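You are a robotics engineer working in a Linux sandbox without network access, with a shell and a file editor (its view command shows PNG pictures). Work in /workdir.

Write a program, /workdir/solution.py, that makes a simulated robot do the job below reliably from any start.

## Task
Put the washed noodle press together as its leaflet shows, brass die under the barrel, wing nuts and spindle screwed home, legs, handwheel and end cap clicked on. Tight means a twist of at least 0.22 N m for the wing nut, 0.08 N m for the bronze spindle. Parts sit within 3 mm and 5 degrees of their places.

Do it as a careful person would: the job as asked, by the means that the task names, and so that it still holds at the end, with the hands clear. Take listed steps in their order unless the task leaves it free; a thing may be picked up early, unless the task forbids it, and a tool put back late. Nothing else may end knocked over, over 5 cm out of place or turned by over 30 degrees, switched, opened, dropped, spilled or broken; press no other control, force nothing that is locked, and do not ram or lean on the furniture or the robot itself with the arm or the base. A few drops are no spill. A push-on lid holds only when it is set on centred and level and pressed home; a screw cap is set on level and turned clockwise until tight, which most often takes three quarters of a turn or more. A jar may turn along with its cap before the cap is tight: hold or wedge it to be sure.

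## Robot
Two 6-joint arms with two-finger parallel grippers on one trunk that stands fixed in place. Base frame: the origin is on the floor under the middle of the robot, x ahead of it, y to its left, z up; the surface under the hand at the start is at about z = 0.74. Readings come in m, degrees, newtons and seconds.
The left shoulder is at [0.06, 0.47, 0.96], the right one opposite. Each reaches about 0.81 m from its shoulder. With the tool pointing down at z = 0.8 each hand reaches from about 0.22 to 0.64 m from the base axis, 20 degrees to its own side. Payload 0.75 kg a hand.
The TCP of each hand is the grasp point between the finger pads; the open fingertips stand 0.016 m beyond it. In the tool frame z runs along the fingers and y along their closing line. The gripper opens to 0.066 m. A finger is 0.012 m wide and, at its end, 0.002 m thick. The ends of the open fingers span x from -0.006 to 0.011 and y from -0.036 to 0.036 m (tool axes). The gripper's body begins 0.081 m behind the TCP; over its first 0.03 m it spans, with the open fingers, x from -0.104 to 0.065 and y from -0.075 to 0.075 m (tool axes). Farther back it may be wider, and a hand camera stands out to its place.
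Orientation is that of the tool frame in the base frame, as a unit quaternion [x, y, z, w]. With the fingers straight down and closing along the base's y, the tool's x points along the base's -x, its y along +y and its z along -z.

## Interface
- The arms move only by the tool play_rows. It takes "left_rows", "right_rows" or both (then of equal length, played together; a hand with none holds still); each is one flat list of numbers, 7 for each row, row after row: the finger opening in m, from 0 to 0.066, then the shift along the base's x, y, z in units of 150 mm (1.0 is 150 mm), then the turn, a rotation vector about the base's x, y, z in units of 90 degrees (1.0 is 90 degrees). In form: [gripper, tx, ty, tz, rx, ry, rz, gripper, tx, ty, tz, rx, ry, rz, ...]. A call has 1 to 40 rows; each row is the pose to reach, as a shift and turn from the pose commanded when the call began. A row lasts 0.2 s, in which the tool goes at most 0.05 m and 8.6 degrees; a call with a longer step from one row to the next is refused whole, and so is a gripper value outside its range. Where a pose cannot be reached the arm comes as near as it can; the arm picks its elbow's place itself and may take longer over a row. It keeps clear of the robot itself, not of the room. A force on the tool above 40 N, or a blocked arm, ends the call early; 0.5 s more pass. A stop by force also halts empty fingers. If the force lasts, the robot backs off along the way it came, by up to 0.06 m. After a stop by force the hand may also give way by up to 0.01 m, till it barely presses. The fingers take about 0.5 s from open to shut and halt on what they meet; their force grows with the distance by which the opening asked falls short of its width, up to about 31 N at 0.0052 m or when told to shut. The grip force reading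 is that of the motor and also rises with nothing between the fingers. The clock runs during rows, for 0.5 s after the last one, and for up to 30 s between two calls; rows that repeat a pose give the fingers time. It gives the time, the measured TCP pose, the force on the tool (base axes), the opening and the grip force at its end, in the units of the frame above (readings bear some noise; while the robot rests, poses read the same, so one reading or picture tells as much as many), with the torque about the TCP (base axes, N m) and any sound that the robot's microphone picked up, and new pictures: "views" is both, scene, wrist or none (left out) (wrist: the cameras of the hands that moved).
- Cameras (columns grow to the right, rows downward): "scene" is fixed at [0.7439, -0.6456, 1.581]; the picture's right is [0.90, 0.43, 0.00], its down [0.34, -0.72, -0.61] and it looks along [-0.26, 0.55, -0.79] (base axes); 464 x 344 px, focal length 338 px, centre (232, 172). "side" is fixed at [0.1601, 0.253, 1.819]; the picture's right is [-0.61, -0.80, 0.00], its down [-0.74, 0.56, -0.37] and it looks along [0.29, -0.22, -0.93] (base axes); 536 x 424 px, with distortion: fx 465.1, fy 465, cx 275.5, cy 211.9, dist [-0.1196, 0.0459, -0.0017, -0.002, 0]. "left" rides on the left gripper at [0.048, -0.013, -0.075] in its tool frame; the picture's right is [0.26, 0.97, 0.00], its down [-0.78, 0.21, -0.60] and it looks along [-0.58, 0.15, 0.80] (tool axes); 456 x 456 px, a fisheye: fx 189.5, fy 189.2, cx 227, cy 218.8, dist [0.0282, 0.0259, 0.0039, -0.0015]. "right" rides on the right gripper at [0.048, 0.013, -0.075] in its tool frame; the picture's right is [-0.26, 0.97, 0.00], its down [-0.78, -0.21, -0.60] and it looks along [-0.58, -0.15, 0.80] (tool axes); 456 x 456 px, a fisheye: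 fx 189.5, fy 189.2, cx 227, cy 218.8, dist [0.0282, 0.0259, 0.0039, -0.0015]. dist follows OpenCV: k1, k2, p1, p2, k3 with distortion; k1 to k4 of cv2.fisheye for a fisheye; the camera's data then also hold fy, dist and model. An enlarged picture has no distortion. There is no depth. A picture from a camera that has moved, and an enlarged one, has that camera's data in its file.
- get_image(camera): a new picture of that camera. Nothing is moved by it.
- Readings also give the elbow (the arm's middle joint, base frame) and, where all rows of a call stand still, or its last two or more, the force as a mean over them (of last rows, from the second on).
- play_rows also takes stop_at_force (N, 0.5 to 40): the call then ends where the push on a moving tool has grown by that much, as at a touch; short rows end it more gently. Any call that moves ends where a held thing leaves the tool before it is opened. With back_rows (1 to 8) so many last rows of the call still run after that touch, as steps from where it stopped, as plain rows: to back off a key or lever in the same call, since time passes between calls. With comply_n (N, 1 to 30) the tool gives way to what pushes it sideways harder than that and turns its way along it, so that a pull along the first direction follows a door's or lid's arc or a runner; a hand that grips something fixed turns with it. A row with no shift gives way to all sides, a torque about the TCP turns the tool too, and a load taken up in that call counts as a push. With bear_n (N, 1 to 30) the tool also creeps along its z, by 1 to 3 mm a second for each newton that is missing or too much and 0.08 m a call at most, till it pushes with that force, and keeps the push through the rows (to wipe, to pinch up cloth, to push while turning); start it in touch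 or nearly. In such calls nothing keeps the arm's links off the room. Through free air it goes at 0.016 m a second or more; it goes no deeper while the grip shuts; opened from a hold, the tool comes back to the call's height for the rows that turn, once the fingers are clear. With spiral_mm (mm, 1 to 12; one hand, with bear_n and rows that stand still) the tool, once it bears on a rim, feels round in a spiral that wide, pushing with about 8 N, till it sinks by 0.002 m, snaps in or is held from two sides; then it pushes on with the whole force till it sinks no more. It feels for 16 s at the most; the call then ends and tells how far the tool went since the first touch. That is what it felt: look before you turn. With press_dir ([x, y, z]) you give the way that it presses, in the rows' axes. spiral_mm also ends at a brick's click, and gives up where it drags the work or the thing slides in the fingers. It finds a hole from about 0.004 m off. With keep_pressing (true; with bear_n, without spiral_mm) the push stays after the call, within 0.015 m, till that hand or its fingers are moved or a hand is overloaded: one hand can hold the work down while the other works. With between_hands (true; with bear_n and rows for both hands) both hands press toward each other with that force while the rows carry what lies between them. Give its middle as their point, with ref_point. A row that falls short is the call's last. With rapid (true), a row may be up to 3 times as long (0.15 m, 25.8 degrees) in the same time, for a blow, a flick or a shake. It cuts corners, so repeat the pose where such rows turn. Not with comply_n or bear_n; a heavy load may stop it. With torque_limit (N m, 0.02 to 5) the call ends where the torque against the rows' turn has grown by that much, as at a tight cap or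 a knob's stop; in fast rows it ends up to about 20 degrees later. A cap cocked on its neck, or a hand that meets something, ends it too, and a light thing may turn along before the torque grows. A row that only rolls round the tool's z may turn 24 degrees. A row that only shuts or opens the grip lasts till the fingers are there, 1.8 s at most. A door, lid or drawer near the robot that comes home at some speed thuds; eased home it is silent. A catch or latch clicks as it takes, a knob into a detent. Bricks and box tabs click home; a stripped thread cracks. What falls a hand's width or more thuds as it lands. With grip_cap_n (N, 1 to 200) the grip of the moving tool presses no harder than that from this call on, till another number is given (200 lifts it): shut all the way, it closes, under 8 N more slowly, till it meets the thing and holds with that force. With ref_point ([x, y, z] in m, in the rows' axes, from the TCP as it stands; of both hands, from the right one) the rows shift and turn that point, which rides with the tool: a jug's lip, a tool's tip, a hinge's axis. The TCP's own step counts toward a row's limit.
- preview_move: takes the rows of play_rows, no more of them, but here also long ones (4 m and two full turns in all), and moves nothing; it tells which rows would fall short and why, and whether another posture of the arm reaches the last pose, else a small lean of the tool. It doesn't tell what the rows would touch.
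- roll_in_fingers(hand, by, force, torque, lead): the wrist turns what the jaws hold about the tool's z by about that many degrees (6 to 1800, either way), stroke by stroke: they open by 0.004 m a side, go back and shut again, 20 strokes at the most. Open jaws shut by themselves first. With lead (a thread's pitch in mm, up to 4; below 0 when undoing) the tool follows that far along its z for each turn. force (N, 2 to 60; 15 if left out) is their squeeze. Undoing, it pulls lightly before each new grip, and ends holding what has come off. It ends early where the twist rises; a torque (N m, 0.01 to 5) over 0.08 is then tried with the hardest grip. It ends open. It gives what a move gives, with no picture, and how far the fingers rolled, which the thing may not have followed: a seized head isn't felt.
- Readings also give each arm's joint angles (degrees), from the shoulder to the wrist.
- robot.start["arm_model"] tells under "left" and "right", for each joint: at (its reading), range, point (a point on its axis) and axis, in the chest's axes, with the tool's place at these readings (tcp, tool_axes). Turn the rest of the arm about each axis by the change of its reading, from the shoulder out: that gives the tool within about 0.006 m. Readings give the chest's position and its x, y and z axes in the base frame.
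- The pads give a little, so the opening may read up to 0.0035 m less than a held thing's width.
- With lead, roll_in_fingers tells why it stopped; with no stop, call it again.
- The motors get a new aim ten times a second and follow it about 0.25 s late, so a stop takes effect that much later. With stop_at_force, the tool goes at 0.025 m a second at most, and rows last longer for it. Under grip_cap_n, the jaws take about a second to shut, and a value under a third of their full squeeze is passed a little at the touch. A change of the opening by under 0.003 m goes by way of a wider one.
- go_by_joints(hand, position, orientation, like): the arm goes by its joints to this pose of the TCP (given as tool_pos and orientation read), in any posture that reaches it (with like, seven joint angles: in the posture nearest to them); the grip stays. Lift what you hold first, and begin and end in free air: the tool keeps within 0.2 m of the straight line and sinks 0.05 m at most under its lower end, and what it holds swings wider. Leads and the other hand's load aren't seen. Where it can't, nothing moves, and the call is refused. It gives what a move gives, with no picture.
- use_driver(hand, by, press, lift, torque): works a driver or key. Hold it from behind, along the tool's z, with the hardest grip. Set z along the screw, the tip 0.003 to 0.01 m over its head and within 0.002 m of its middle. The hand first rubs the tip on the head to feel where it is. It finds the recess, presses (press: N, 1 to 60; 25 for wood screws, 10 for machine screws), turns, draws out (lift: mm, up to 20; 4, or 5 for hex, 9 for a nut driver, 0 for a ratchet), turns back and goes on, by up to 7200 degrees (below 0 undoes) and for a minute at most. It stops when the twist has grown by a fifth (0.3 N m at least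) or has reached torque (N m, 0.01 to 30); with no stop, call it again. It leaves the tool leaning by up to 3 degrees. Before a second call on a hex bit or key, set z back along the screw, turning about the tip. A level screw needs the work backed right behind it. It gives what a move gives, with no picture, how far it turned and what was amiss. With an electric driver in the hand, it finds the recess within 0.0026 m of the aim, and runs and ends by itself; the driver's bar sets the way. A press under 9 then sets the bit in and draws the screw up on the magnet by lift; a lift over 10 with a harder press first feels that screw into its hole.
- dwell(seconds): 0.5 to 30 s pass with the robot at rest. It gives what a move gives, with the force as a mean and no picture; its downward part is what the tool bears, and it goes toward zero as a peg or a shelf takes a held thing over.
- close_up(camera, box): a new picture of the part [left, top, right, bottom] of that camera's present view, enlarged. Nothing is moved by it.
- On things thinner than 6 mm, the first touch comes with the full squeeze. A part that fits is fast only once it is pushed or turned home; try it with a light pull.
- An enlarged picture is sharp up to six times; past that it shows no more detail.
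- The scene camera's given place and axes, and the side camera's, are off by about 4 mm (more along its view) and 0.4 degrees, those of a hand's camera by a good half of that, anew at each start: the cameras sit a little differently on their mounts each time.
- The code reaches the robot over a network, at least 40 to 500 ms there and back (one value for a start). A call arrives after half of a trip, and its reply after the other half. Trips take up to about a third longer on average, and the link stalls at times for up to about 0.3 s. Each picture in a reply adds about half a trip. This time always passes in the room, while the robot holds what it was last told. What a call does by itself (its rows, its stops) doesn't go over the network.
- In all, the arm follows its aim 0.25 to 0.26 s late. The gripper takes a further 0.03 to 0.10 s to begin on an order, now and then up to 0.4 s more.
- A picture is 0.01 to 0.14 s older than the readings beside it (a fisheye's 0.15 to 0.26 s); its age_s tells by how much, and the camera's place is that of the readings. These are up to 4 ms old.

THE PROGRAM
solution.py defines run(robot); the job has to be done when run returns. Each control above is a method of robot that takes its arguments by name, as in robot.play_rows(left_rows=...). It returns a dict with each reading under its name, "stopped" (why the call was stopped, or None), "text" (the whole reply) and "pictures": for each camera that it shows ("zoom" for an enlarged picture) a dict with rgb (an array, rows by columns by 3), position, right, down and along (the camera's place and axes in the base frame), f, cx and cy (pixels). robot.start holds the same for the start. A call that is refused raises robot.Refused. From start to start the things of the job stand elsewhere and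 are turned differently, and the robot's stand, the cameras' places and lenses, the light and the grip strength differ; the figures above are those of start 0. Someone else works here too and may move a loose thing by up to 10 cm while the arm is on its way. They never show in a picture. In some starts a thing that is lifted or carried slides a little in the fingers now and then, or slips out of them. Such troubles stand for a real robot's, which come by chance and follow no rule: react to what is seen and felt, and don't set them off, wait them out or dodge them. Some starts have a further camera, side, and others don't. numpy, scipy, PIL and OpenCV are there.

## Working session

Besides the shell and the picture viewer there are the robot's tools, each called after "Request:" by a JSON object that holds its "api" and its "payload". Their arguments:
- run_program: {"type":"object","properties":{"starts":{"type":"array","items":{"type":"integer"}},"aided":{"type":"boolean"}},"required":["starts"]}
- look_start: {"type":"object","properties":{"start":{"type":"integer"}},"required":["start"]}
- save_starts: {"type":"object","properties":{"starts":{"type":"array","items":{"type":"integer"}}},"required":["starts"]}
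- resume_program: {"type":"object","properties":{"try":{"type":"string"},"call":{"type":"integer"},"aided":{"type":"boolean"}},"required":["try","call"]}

Start 0 reads:
t: 0.0
left_tool_pos: [0.3342, 0.1172, 1.0215]
left_orientation: [0.0, 1.0, 0.005, -0.003]
left_ft_force: [-0.2, 0.3, -1.0]
left_moment: [-0.03, -0.02, -0.03]
left_gripper_width: 0.0659
left_gripper_force: 0.0
left_joint angles: [52.2, 18.0, 0.0, 73.1, 0.0, 89.6, 52.1]
left_elbow: [0.1505, 0.355, 1.2278]
right_tool_pos: [0.3663, -0.2017, 0.9895]
right_orientation: [-0.001, 1.0, -0.004, -0.003]
right_ft_force: [0.0, -0.3, -0.1]
right_moment: [0.01, 0.0, -0.01]
right_gripper_width: 0.0661
right_gripper_force: 0.0
right_joint angles: [41.3, 10.8, 0.0, 89.7, -0.1, 80.3, 41.2]
right_elbow: [0.145, -0.3931, 1.2434]
chest position: [-0.0001, -0.0, 0.9599]
chest axes: [[1.0, 0.0, 0.0], [0.0, 1.0, 0.0], [0.0, 0.0, 1.0]]
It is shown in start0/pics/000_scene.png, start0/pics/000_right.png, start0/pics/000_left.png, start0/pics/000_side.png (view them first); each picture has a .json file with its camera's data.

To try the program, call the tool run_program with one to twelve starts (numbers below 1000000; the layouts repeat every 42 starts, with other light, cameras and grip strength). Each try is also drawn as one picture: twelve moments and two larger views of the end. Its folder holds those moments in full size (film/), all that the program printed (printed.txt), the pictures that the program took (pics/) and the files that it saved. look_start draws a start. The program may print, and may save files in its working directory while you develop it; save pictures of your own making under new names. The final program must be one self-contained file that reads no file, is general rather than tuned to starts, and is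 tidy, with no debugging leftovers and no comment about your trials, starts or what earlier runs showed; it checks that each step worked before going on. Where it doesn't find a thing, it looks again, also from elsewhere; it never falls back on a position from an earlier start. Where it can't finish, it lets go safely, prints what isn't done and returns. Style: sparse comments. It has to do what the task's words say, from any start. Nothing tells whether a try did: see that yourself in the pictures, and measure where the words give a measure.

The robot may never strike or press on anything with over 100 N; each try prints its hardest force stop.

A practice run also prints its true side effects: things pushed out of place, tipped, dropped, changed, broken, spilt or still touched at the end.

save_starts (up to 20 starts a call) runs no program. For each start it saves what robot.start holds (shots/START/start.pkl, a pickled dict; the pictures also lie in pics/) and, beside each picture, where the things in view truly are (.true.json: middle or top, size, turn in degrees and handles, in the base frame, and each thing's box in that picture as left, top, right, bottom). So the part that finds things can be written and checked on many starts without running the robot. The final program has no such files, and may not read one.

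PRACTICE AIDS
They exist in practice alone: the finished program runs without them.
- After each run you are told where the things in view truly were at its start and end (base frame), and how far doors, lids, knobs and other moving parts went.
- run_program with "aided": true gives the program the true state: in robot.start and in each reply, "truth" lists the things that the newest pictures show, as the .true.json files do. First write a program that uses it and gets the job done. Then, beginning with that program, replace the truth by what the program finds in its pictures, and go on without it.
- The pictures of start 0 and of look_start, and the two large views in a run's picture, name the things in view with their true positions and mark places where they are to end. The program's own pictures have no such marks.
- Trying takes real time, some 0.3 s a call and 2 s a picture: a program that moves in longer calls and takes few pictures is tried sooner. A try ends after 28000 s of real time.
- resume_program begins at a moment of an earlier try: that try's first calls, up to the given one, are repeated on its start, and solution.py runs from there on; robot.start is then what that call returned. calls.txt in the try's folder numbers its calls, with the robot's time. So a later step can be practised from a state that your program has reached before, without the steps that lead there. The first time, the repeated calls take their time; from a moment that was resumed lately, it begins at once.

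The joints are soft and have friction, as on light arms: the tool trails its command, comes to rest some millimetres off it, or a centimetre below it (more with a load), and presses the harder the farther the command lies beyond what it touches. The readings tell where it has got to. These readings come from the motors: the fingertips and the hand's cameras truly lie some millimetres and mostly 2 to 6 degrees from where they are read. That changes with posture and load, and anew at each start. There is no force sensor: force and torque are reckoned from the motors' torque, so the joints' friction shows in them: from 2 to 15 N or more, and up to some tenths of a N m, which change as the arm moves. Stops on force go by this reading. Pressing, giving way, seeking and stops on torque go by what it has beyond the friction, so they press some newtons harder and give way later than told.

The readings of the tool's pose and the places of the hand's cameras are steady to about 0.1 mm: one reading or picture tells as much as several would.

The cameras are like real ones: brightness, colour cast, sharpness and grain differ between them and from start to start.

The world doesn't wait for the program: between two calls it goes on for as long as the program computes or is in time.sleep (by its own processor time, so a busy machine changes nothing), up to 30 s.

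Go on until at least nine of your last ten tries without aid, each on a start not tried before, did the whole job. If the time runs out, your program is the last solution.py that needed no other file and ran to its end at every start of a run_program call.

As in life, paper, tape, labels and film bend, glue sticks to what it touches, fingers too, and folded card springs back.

```bash
cd /workdir; ls -laR . | head -60; cat start0/pics/*.json; nproc; free -g; python3 -V; pip list 2>/dev/null
```

```text
.:
total 16
drwxr-xr-x  4 agent agent 4096 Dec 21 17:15 .
drwxr-xr-x 22 root  root  4096 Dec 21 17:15 ..
drwxr-xr-x  2 agent agent 4096 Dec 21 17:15 pics
drwxr-xr-x  3 agent agent 4096 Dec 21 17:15 start0

./pics:
total 8
drwxr-xr-x 2 agent agent 4096 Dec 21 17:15 .
drwxr-xr-x 4 agent agent 4096 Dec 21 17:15 ..

./start0:
total 12
drwxr-xr-x 3 agent agent 4096 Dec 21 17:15 .
drwxr-xr-x 4 agent agent 4096 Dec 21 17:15 ..
drwxr-xr-x 2 agent agent 4096 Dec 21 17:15 pics

./start0/pics:
total 1204
drwxr-xr-x 2 agent agent   4096 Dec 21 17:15 .
drwxr-xr-x 3 agent agent   4096 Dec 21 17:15 ..
-rw-r--r-- 1 agent agent    272 Jan  1  1970 000_left.json
-rw-r--r-- 1 agent agent 266644 Jan  1  1970 000_left.png
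-rw-r--r-- 1 agent agent    276 Jan  1  1970 000_right.json
-rw-r--r-- 1 agent agent 288871 Jan  1  1970 000_right.png
-rw-r--r-- 1 agent agent    196 Jan  1  1970 000_scene.json
-rw-r--r-- 1 agent agent 285859 Jan  1  1970 000_scene.png
-rw-r--r-- 1 agent agent    274 Jan  1  1970 000_side.json
-rw-r--r-- 1 agent agent 357649 Jan  1  1970 000_side.png
{"position": [0.287, 0.1049, 1.0974], "right": [-0.2566, 0.9665, 0.0096], "down": [0.7785, 0.2008, 0.5945], "along": [0.5727, 0.1601, -0.804], "f": 189.5, "cx": 227.0, "cy": 218.8, "fy": 189.2, "dist": [0.0282, 0.0259, 0.0039, -0.0015], "model": "fisheye", "age_s": 0.243}{"position": [0.3187, -0.1886, 1.0646], "right": [0.2551, 0.9669, -0.0111], "down": [0.7791, -0.1987, 0.5945], "along": [0.5726, -0.1603, -0.804], "f": 189.5, "cx": 227.0, "cy": 218.8, "fy": 189.2, "dist": [0.0282, 0.0259, 0.0039, -0.0015], "model": "fisheye", "age_s": 0.229}{"position": [0.7439, -0.6456, 1.581], "right": [0.9032, 0.4291, 0.0], "down": [0.341, -0.7177, -0.6071], "along": [-0.2605, 0.5484, -0.7946], "f": 338.0, "cx": 232.0, "cy": 172.0, "age_s": 0.089}{"position": [0.1601, 0.253, 1.819], "right": [-0.6053, -0.796, 0.0], "down": [-0.741, 0.5635, -0.3653], "along": [0.2908, -0.2211, -0.9309], "f": 465.1, "cx": 275.5, "cy": 211.9, "fy": 465.0, "dist": [-0.1196, 0.0459, -0.0017, -0.002, 0], "model": "radial", "age_s": 0.094}2
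               total        used        free      shared  buff/cache   available
Mem:               3           0           3           0           0           3
Swap:              0           0           0
Python 3.13.15
```

View /workdir/start0/pics/000_scene.png

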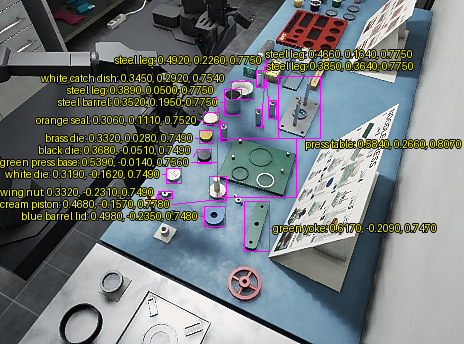

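View /workdir/start0/pics/000_side.png

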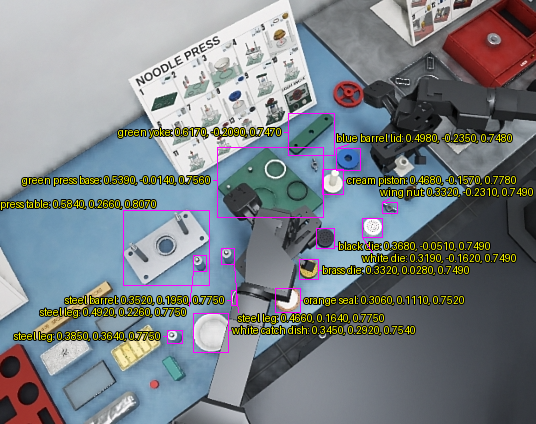

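View /workdir/start0/pics/000_left.png

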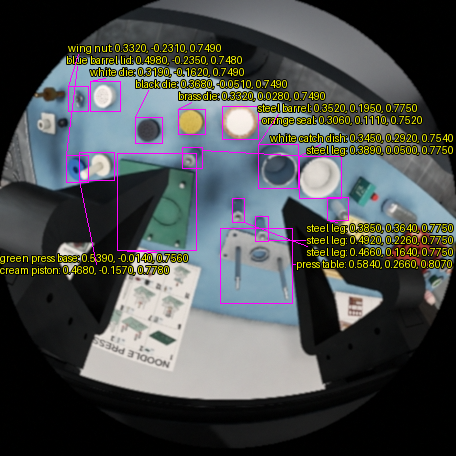

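View /workdir/start0/pics/000_right.png

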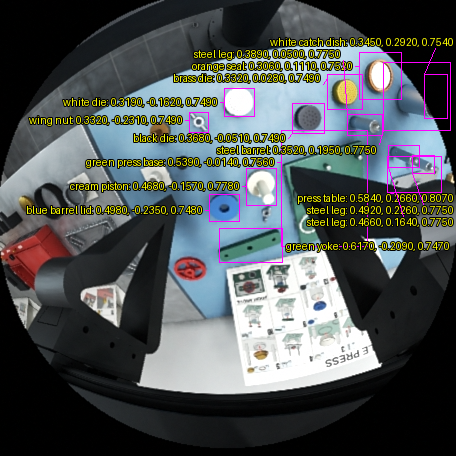

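Request:
{"api": "save_starts", "payload": {"starts": [0,1,2,3,4,5,6,7,8,9,10,11,12,13,14,15,16,17,18,19]}}

```text
shots/0: start.pkl, pics/000_scene.true.json, pics/000_right.true.json, pics/000_left.true.json, pics/000_side.true.json
shots/1: start.pkl, pics/000_scene.true.json, pics/000_right.true.json, pics/000_left.true.json, pics/000_side.true.json
shots/2: start.pkl, pics/000_scene.true.json, pics/000_right.true.json, pics/000_left.true.json, pics/000_side.true.json
shots/3: start.pkl, pics/000_scene.true.json, pics/000_right.true.json, pics/000_left.true.json, pics/000_side.true.json
shots/4: start.pkl, pics/000_scene.true.json, pics/000_right.true.json, pics/000_left.true.json, pics/000_side.true.json
shots/5: start.pkl, pics/000_scene.true.json, pics/000_right.true.json, pics/000_left.true.json, pics/000_side.true.json
shots/6: start.pkl, pics/000_scene.true.json, pics/000_right.true.json, pics/000_left.true.json, pics/000_side.true.json
shots/7: start.pkl, pics/000_scene.true.json, pics/000_right.true.json, pics/000_left.true.json, pics/000_side.true.json
shots/8: start.pkl, pics/000_scene.true.json, pics/000_right.true.json, pics/000_left.true.json, pics/000_side.true.json
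shots/9: start.pkl, pics/000_scene.true.json, pics/000_right.true.json, pics/000_left.true.json, pics/000_side.true.json
shots/10: start.pkl, pics/000_scene.true.json, pics/000_right.true.json, pics/000_left.true.json, pics/000_side.true.json
shots/11: start.pkl, pics/000_scene.true.json, pics/000_right.true.json, pics/000_left.true.json, pics/000_side.true.json
shots/12: start.pkl, pics/000_scene.true.json, pics/000_right.true.json, pics/000_left.true.json, pics/000_side.true.json
shots/13: start.pkl, pics/000_scene.true.json, pics/000_right.true.json, pics/000_left.true.json, pics/000_side.true.json
shots/14: start.pkl, pics/000_scene.true.json, pics/000_right.true.json, pics/000_left.true.json, pics/000_side.true.json
shots/15: start.pkl, pics/000_scene.true.json, pics/000_right.true.json, pics/000_left.true.json, pics/000_side.true.json
shots/16: start.pkl, pics/000_scene.true.json, pics/000_right.true.json, pics/000_left.true.json, pics/000_side.true.json
shots/17: start.pkl, pics/000_scene.true.json, pics/000_right.true.json, pics/000_left.true.json, pics/000_side.true.json
shots/18: start.pkl, pics/000_scene.true.json, pics/000_right.true.json, pics/000_left.true.json, pics/000_side.true.json
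shots/19: start.pkl, pics/000_scene.true.json, pics/000_right.true.json, pics/000_left.true.json, pics/000_side.true.json
```

```bash
cd /workdir; ls shots shots/0 shots/0/pics; cat shots/0/pics/*scene.true.json; python3 -c "
import numpy, scipy, cv2, PIL; print(numpy.__version__, scipy.__version__, cv2.__version__, PIL.__version__)
import pickle
d=pickle.load(open('shots/0/start.pkl','rb'))
for k,v in d.items():
    print(k, v if k!='pictures' else {a:list(b) for a,b in v.items()})
"; python3 -c "import matplotlib"; python3 -c "import torch"; python3 -c "import sklearn"; which gcc g++
```

```text
shots:
0
1
10
11
12
13
14
15
16
17
18
19
2
3
4
5
6
7
8
9

shots/0:
pics
start.pkl

shots/0/pics:
000_left.json
000_left.png
000_left.true.json
000_right.json
000_right.png
000_right.true.json
000_scene.json
000_scene.png
000_scene.true.json
000_side.json
000_side.png
000_side.true.json
{"time_s": 0.0, "things": [{"name": "green press base", "centre": [0.539, -0.014, 0.756], "size": [0.21, 0.17, 0.032], "yaw": 6.0, "tilt": 0, "foot_top_z": [0.74, 0.772], "box": [217, 138, 296, 197]}, {"name": "white catch dish", "centre": [0.345, 0.292, 0.754], "size": [0.084, 0.082, 0.029], "yaw": -90.0, "tilt": 0, "foot_top_z": [0.74, 0.769], "box": [231, 81, 253, 99]}, {"name": "press table", "centre": [0.584, 0.266, 0.807], "size": [0.19, 0.1, 0.134], "yaw": -90.0, "tilt": 0, "foot_top_z": [0.74, 0.874], "box": [278, 76, 320, 138]}, {"name": "brass die", "centre": [0.332, 0.028, 0.749], "size": [0.044, 0.044, 0.018], "yaw": -100.0, "tilt": 0, "foot_top_z": [0.74, 0.758], "box": [199, 130, 213, 143]}, {"name": "black die", "centre": [0.368, -0.051, 0.749], "size": [0.044, 0.044, 0.018], "yaw": -59.0, "tilt": 0, "foot_top_z": [0.74, 0.758], "box": [197, 149, 211, 163]}, {"name": "white die",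 "centre": [0.319, -0.162, 0.749], "size": [0.044, 0.044, 0.018], "yaw": 93.0, "tilt": 0, "foot_top_z": [0.74, 0.758], "box": [166, 168, 181, 183]}, {"name": "orange seal", "centre": [0.306, 0.111, 0.752], "size": [0.059, 0.059, 0.005], "yaw": -83.0, "tilt": 0, "foot_top_z": [0.75, 0.755], "box": [203, 112, 219, 124]}, {"name": "steel barrel", "centre": [0.352, 0.195, 0.775], "size": [0.059, 0.059, 0.07], "yaw": -85.0, "tilt": 0, "foot_top_z": [0.74, 0.81], "box": [224, 89, 241, 115]}, {"name": "cream piston", "centre": [0.468, -0.157, 0.778], "size": [0.051, 0.051, 0.076], "yaw": -93.0, "tilt": 0, "foot_top_z": [0.74, 0.816], "box": [209, 176, 226, 200]}, {"name": "blue barrel lid", "centre": [0.498, -0.235, 0.748], "size": [0.059, 0.059, 0.016], "yaw": -84.0, "tilt": 0, "foot_top_z": [0.74, 0.756], "box": [204, 206, 225, 226]}, {"name": "green yoke", "centre": [0.617, -0.209, 0.747], "size": [0.15, 0.036, 0.014], "yaw": -82.0, "tilt": 0, "foot_top_z": [0.74, 0.754], "box": [244, 201, 269, 251]}, {"name": "steel leg", "centre": [0.385, 0.364, 0.775], "size": [0.022, 0.022, 0.071], "yaw": 67.0, "tilt": 0, "foot_top_z": [0.74, 0.811], "box": [256, 70, 263, 87]}, {"name": "steel leg", "centre": [0.492, 0.226, 0.775], "size": [0.022, 0.022, 0.071], "yaw": -46.0, "tilt": 0, "foot_top_z": [0.74, 0.811], "box": [268, 100, 276, 118]}, {"name": "steel leg", "centre": [0.466, 0.164, 0.775], "size": [0.022, 0.022, 0.071], "yaw": -92.0, "tilt": 0, "foot_top_z": [0.74, 0.811], "box": [255, 109, 262, 127]}, {"name": "steel leg", "centre": [0.389, 0.05, 0.775], "size": [0.022, 0.022, 0.071], "yaw": 47.0, "tilt": 0, "foot_top_z": [0.74, 0.811], "box": [220, 123, 227, 141]}, {"name": "wing nut", "centre": [0.332, -0.231, 0.749], "size": [0.038, 0.018, 0.019], "yaw": -157.0, "tilt": 0, "foot_top_z":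 [0.74, 0.759], "box": [158, 191, 172, 198]}]}2.3.5 1.16.1 4.12.0 12.3.0
stopped None
text t: 0.0
left_tool_pos: [0.3342, 0.1172, 1.0215]
left_orientation: [0.0, 1.0, 0.005, -0.003]
left_ft_force: [-0.2, 0.3, -1.0]
left_moment: [-0.03, -0.02, -0.03]
left_gripper_width: 0.0659
left_gripper_force: 0.0
left_joint angles: [52.2, 18.0, 0.0, 73.1, 0.0, 89.6, 52.1]
left_elbow: [0.1505, 0.355, 1.2278]
right_tool_pos: [0.3663, -0.2017, 0.9895]
right_orientation: [-0.001, 1.0, -0.004, -0.003]
right_ft_force: [0.0, -0.3, -0.1]
right_moment: [0.01, 0.0, -0.01]
right_gripper_width: 0.0661
right_gripper_force: 0.0
right_joint angles: [41.3, 10.8, 0.0, 89.7, -0.1, 80.3, 41.2]
right_elbow: [0.145, -0.3931, 1.2434]
chest position: [-0.0001, -0.0, 0.9599]
chest axes: [[1.0, 0.0, 0.0], [0.0, 1.0, 0.0], [0.0, 0.0, 1.0]]
t 0.0
left_tool_pos [0.3342, 0.1172, 1.0215]
left_orientation [0.0, 1.0, 0.005, -0.003]
left_ft_force [-0.2, 0.3, -1.0]
left_moment [-0.03, -0.02, -0.03]
left_gripper_width 0.0659
left_gripper_force 0.0
left_joint angles [52.2, 18.0, 0.0, 73.1, 0.0, 89.6, 52.1]
left_elbow [0.1505, 0.355, 1.2278]
right_tool_pos [0.3663, -0.2017, 0.9895]
right_orientation [-0.001, 1.0, -0.004, -0.003]
right_ft_force [0.0, -0.3, -0.1]
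right_moment [0.01, 0.0, -0.01]
right_gripper_width 0.0661
right_gripper_force 0.0
right_joint angles [41.3, 10.8, 0.0, 89.7, -0.1, 80.3, 41.2]
right_elbow [0.145, -0.3931, 1.2434]
chest position [-0.0001, -0.0, 0.9599]
chest axes [[1.0, 0.0, 0.0], [0.0, 1.0, 0.0], [0.0, 0.0, 1.0]]
pictures {'scene': ['position', 'right', 'down', 'along', 'f', 'cx', 'cy', 'age_s', 'rgb'], 'right': ['position', 'right', 'down', 'along', 'f', 'cx', 'cy', 'fy', 'dist', 'model', 'age_s', 'rgb'], 'left': ['position', 'right', 'down', 'along', 'f', 'cx', 'cy', 'fy', 'dist', 'model', 'age_s', 'rgb'], 'side': ['position', 'right', 'down', 'along', 'f', 'cx', 'cy', 'fy', 'dist', 'model', 'age_s', 'rgb']}
arm_model {'left': {'at': [52.16, 17.98, 0.0, 73.11, 0.01, 89.63, 52.15], 'range': [[-175.0, 175.0], [-104.0, 70.0], [0.0, 0.0], [2.0, 178.0], [-175.0, 175.0], [-105.0, 126.0], [-175.0, 175.0]], 'point': [[0.06, 0.47, -0.0481], [0.06, 0.47, 0.0], [0.06, 0.47, 0.0], [0.1516, 0.3522, 0.267], [0.2742, 0.1942, 0.2632], [0.3356, 0.1153, 0.2613], [0.3348, 0.1163, 0.1565]], 'axis': [[0.0, 0.0, -1.0], [0.7897, 0.6135, 0.0], [0.0, 0.0, 0.0], [0.7897, 0.6135, 0.0], [-0.6134, 0.7895, 0.019], [0.7897, 0.6135, -0.0002], [0.0078, -0.0097, 0.9999]], 'slides': [False, False, False, False, False, False, False], 'tcp': [0.3341, 0.1172, 0.0615], 'tool_axes': [[-1.0, -0.0007, 0.007], [-0.0006, 1.0, 0.0097], [-0.007, 0.0097, -0.9999]]}, 'right': {'at': [41.25, 10.77, 0.0, 89.65, -0.06, 80.27, 41.17], 'range': [[-175.0, 175.0], [-104.0, 70.0], [0.0, 0.0], [2.0, 178.0], [-175.0, 175.0], [-105.0, 126.0], [-175.0, 175.0]], 'point': [[0.06, -0.47, -0.048], [0.06, -0.47, 0.0], [0.06, -0.47, 0.0], [0.1461, -0.3945, 0.2836], [0.294, -0.2648, 0.2474], [0.3679, -0.1999, 0.2293], [0.3671, -0.2008, 0.1246]], 'axis': [[0.0, 0.0,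 1.0], [-0.6594, 0.7518, 0.0], [0.0, 0.0, 0.0], [-0.6594, 0.7518, 0.0], [0.7394, 0.6485, -0.1809], [-0.6595, 0.7517, -0.0011], [-0.0083, -0.0088, -0.9999]], 'slides': [False, False, False, False, False, False, False], 'tcp': [0.3664, -0.2017, 0.0296], 'tool_axes': [[-1.0, -0.0009, 0.0075], [-0.0009, 1.0, -0.0088], [-0.0075, -0.0088, -0.9999]]}}Traceback (most recent call last):
  File "<string>", line 1, in <module>
    import matplotlib
ModuleNotFoundError: No module named 'matplotlib'
Traceback (most recent call last):
  File "<string>", line 1, in <module>
    import torch
ModuleNotFoundError: No module named 'torch'
Traceback (most recent call last):
  File "<string>", line 1, in <module>
    import sklearn
ModuleNotFoundError: No module named 'sklearn'
which: no gcc in (/usr/local/sbin:/usr/local/bin:/usr/sbin:/usr/bin:/sbin:/bin)
which: no g++ in (/usr/local/sbin:/usr/local/bin:/usr/sbin:/usr/bin:/sbin:/bin)
```

```bash
cd /workdir; cat > solution.py <<'EOF'
import numpy as np, cv2
def run(robot):
    print([m for m in dir(robot) if not m.startswith('_')])
    def z(cam, box, name):
        r = robot.close_up(camera=cam, box=box)
        p = r['pictures']['zoom']
        print(name, {k:(v if k!='rgb' else v.shape) for k,v in p.items()}, r['text'][:300], list(r))
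        cv2.imwrite(name+'.png', p['rgb'][:,:,::-1])
    z('side',[125,0,325,165],'leaf')
    z('side',[125,40,215,130],'leaf1')
    z('side',[180,10,270,100],'leaf2')
    z('side',[230,0,320,90],'leaf3')
    z('side',[150,80,240,170],'leaf4')
    z('side',[200,60,290,150],'leaf5')
    z('side',[240,40,330,130],'leaf6')
    z('side',[120,200,220,300],'table')
    z('side',[210,130,330,230],'base')
    z('side',[280,70,420,250],'parts')
    z('scene',[140,60,330,310],'scene')
    z('right',[220,250,390,390],'rleaf')
    z('right',[130,80,330,290],'rparts')
EOF
```

```text
(no output)
```

Request:
{"api": "run_program", "payload": {"starts": [0], "aided": true}}

```text
start 0: the program ran to its end; ended at 7 s after 13 calls; force stops 0; side effects: none; picture: runs/002_start0/film.png
truly, at the start (base frame, m): green press base middle [0.539, -0.014, 0.756], turned 6.0 degrees; white catch dish middle [0.345, 0.292, 0.754], turned -90.0 degrees; press table middle [0.584, 0.266, 0.807], turned -90.0 degrees; brass die middle [0.332, 0.028, 0.749], turned -100.0 degrees; black die middle [0.368, -0.051, 0.749], turned -59.0 degrees; white die middle [0.319, -0.162, 0.749], turned 93.0 degrees; orange seal middle [0.306, 0.111, 0.752], turned -83.0 degrees; steel barrel middle [0.352, 0.195, 0.775], turned -85.0 degrees; cream piston middle [0.468, -0.157, 0.778], turned -93.0 degrees; blue barrel lid middle [0.498, -0.235, 0.748], turned -84.0 degrees; green yoke middle [0.617, -0.209, 0.747], turned -82.0 degrees; steel leg middle [0.385, 0.364, 0.775], turned 67.0 degrees; steel leg middle [0.492, 0.226, 0.775], turned -46.0 degrees; steel leg middle [0.466, 0.164, 0.775], turned -92.0 degrees; steel leg middle [0.389, 0.05, 0.775], turned 47.0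 degrees; wing nut middle [0.332, -0.231, 0.749], turned -157.0 degrees
truly, at the end (base frame, m): green press base middle [0.539, -0.014, 0.756], turned 6.0 degrees; white catch dish middle [0.345, 0.292, 0.754], turned -90.0 degrees; press table middle [0.584, 0.266, 0.807], turned -90.0 degrees; brass die middle [0.332, 0.028, 0.749], turned -100.0 degrees; black die middle [0.368, -0.051, 0.749], turned -59.0 degrees; white die middle [0.319, -0.162, 0.749], turned 93.0 degrees; orange seal middle [0.306, 0.111, 0.752], turned -83.0 degrees; steel barrel middle [0.352, 0.195, 0.775], turned -85.0 degrees; cream piston middle [0.468, -0.157, 0.778], turned -93.0 degrees; blue barrel lid middle [0.498, -0.235, 0.748], turned -84.0 degrees; green yoke middle [0.617, -0.209, 0.747], turned -82.0 degrees; steel leg middle [0.385, 0.364, 0.775], turned 67.0 degrees; steel leg middle [0.492, 0.226, 0.775], turned -46.0 degrees; steel leg middle [0.466, 0.164, 0.775], turned -92.0 degrees; steel leg middle [0.389, 0.05, 0.775], turned 47.0 degrees; wing nut middle [0.332, -0.231, 0.749], turned -157.0 degrees
nd cy of its own ['stopped', 'text', '4.55 times; it has an f, cx and cy of its own', 'truth', 'pictures']
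table {'position': array([0.1601, 0.253 , 1.819 ]), 'right': array([-0.6053, -0.796 ,  0.    ]), 'down': array([-0.741 ,  0.5635, -0.3653]), 'along': array([ 0.2908, -0.2211, -0.9309]), 'f': 1925.9, 'cx': 710.0, 'cy': 49.4, 'age_s': 0.082, 'rgb': (421, 536, 3)} 4.14 times; it has an f, cx and cy of its own ['stopped', 'text', '4.14 times; it has an f, cx and cy of its own', 'truth', 'pictures']
base {'position': array([0.1601, 0.253 , 1.819 ]), 'right': array([-0.6053, -0.796 ,  0.    ]), 'down': array([-0.741 ,  0.5635, -0.3653]), 'along': array([ 0.2908, -0.2211, -0.9309]), 'f': 1949.4, 'cx': 290.9, 'cy': 344.9, 'age_s': 0.077, 'rgb': (421, 536, 3)} 4.19 times; it has an f, cx and cy of its own ['stopped', 'text', '4.19 times; it has an f, cx and cy of its own', 'truth', 'pictures']
parts {'position': array([0.1601, 0.253 , 1.819 ]), 'right': array([-0.6053, -0.796 ,  0.    ]), 'down': array([-0.741 ,  0.5635, -0.3653]), 'along': array([ 0.2908, -0.2211, -0.9309]), 'f': 1066.5, 'cx': 93.1, 'cy': 332.3, 'age_s': 0.105, 'rgb': (421, 536, 3)} 2.29 times; it has an f, cx and cy of its own ['stopped', 'text', '2.29 times; it has an f, cx and cy of its own', 'truth', 'pictures']
scene {'position': array([ 0.7439, -0.6456,  1.581 ]), 'right': array([0.9032, 0.4291, 0.    ]), 'down': array([ 0.341 , -0.7177, -0.6071]), 'along': array([-0.2605,  0.5484, -0.7946]), 'f': 465.0, 'cx': 227.9, 'cy': 154.1, 'age_s': 0.108, 'rgb': (344, 464, 3)} 1.38 times; it has an f, cx and cy of its own ['stopped', 'text', '1.38 times; it has an f, cx and cy of its own', 'truth', 'pictures']
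rleaf {'position': array([ 0.3188, -0.1887,  1.0648]), 'right': array([ 0.2559,  0.9666, -0.0104]), 'down': array([ 0.7796, -0.2   ,  0.5934]), 'along': array([ 0.5716, -0.16  , -0.8048]), 'f': 207.9, 'cx': 10.0, 'cy': 10.0, 'age_s': 0.222, 'rgb': (456, 456, 3)} 1.10 times; it has an f, cx and cy of its own ['stopped', 'text', '1.10 times; it has an f, cx and cy of its own', 'truth', 'pictures']
rparts {'position': array([ 0.3188, -0.1887,  1.0648]), 'right': array([ 0.256 ,  0.9666, -0.0104]), 'down': array([ 0.7796, -0.2   ,  0.5934]), 'along': array([ 0.5715, -0.16  , -0.8048]), 'f': 325.0, 'cx': 219.8, 'cy': 315.2, 'age_s': 0.227, 'rgb': (456, 456, 3)} 1.72 times; it has an f, cx and cy of its own ['stopped', 'text', '1.72 times; it has an f, cx and cy of its own', 'truth', 'pictures']
```

```bash
cd /workdir; ls -R runs | head -70; head -c 1500 runs/002_start0/printed.txt; cat runs/002_start0/calls.txt
```

```text
runs:
002_start0

runs/002_start0:
base.png
calls.txt
film
film.png
leaf.png
leaf1.png
leaf2.png
leaf3.png
leaf4.png
leaf5.png
leaf6.png
parts.png
pics
printed.txt
rleaf.png
rparts.png
scene.png
solution.py
table.png

runs/002_start0/film:
00_0s.png
01_0s.png
02_0s.png
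03_5s.png
04_5s.png
05_5s.png
06_5s.png
07_5s.png
08_5s.png
09_7s.png
10_7s.png
11_7s.png

runs/002_start0/pics:
000_left.json
000_left.png
000_right.json
000_right.png
000_scene.json
000_scene.png
000_side.json
000_side.png
001_zoom.json
001_zoom.png
002_zoom.json
002_zoom.png
003_zoom.json
003_zoom.png
004_zoom.json
004_zoom.png
005_zoom.json
005_zoom.png
006_zoom.json
006_zoom.png
007_zoom.json
007_zoom.png
008_zoom.json
008_zoom.png
009_zoom.json
009_zoom.png
010_zoom.json
010_zoom.png
012_zoom.json
012_zoom.png
013_zoom.json
['Refused', 'start']
leaf {'position': array([0.1601, 0.253 , 1.819 ]), 'right': array([-0.6053, -0.796 ,  0.    ]), 'down': array([-0.741 ,  0.5635, -0.3653]), 'along': array([ 0.2908, -0.2211, -0.9309]), 'f': 1141.5, 'cx': 395.7, 'cy': 536.4, 'age_s': 0.104, 'rgb': (421, 536, 3)} 2.45 times; it has an f, cx and cy of its own ['stopped', 'text', '2.45 times; it has an f, cx and cy of its own', 'truth', 'pictures']
leaf1 {'position': array([0.1601, 0.253 , 1.819 ]), 'right': array([-0.6053, -0.796 ,  0.    ]), 'down': array([-0.741 ,  0.5635, -0.3653]), 'along': array([ 0.2908, -0.2211, -0.9309]), 'f': 2087.4, 'cx': 749.8, 'cy': 790.0, 'age_s': 0.075, 'rgb': (421, 536, 3)} 4.49 times; it has an f, cx and cy of its own ['stopped', 'text', '4.49 times; it has an f, cx and cy of its own', 'truth', 'pictures']
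leaf2 {'position': array([0.1601, 0.253 , 1.819 ]), 'right': array([-0.6053, -0.796 ,  0.    ]), 'down': array([-0.741 ,  0.5635, -0.3653]), 'along': array([ 0.2908, -0.2211, -0.9309]), 'f': 2081.5, 'cx': 498.4, 'cy': 924.7, 'age_s': 0.103, 'rgb': (421, 536, 3)} 4.48 times; it has an f, cx and cy of its own ['stopped', 'text', '4.48 times; it has an f, cx and cy of its own', 'truth', 'pictures']
leaf3 {'position': array([0.1601, 0.253 , 1.819 ]), 'right': array([-0.6053, -0.796 ,  0.    ]), 'down': array([-0.741 ,  0.5635, -0.3653]), 'along': array([ 0.2908, -0.2211, -0.9309]), 'f': 2081.5, 'cx': 269.1, 'cy': 970.4, 'age_s': 0.084, 'rgb': (421, 536, 3)} 4.48 times; it has a1 0.2 s close_up
2 0.8 s close_up
3 1.3 s close_up
4 1.8 s close_up
5 2.4 s close_up
6 2.9 s close_up
7 3.4 s close_up
8 4.0 s close_up
9 4.5 s close_up
10 5.0 s close_up
11 5.5 s close_up
12 6.0 s close_up
13 6.6 s close_up
```

View /workdir/runs/002_start0/leaf.png

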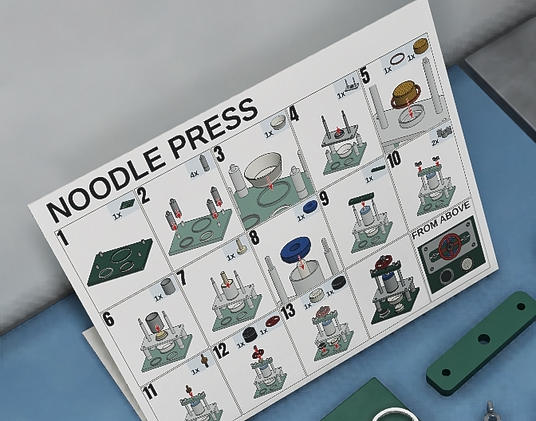

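View /workdir/runs/002_start0/film.png

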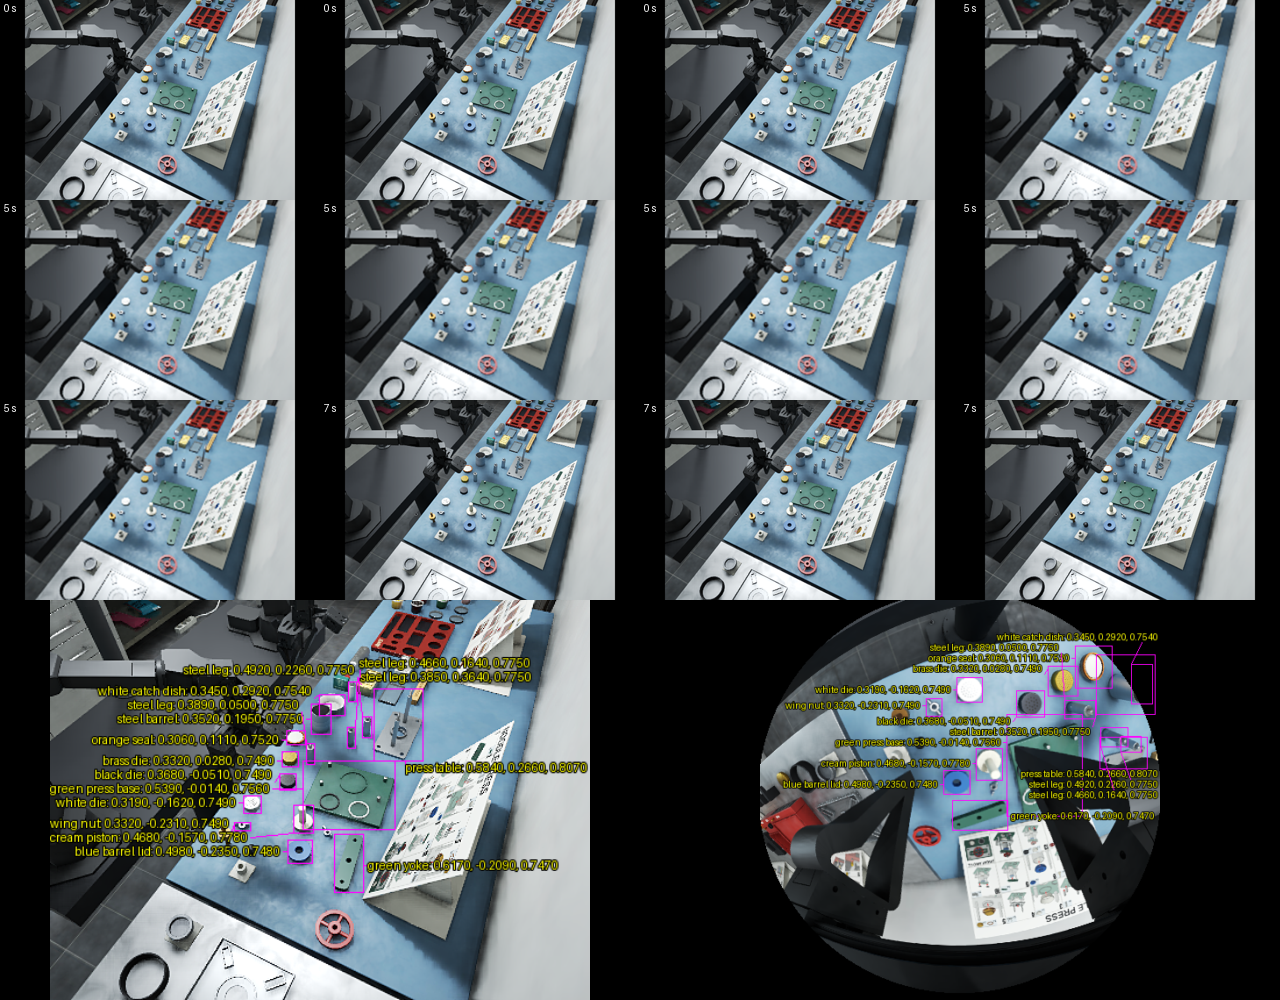

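```bash
cd /workdir/runs/002_start0; python3 -c "
import cv2,numpy as np
a=[cv2.imread(f'leaf{i}.png') for i in range(1,7)]
m=np.vstack([np.hstack(a[:3]),np.hstack(a[3:])])
cv2.imwrite('/tmp/m.png',m)
a=[cv2.resize(cv2.imread(f'{n}.png'),(804,632),interpolation=cv2.INTER_CUBIC) for n in ['table','base','parts','scene']]
m=np.vstack([np.hstack(a[:2]),np.hstack(a[2:])])
cv2.imwrite('/tmp/m2.png',m)
"
```

```text
(no output)
```

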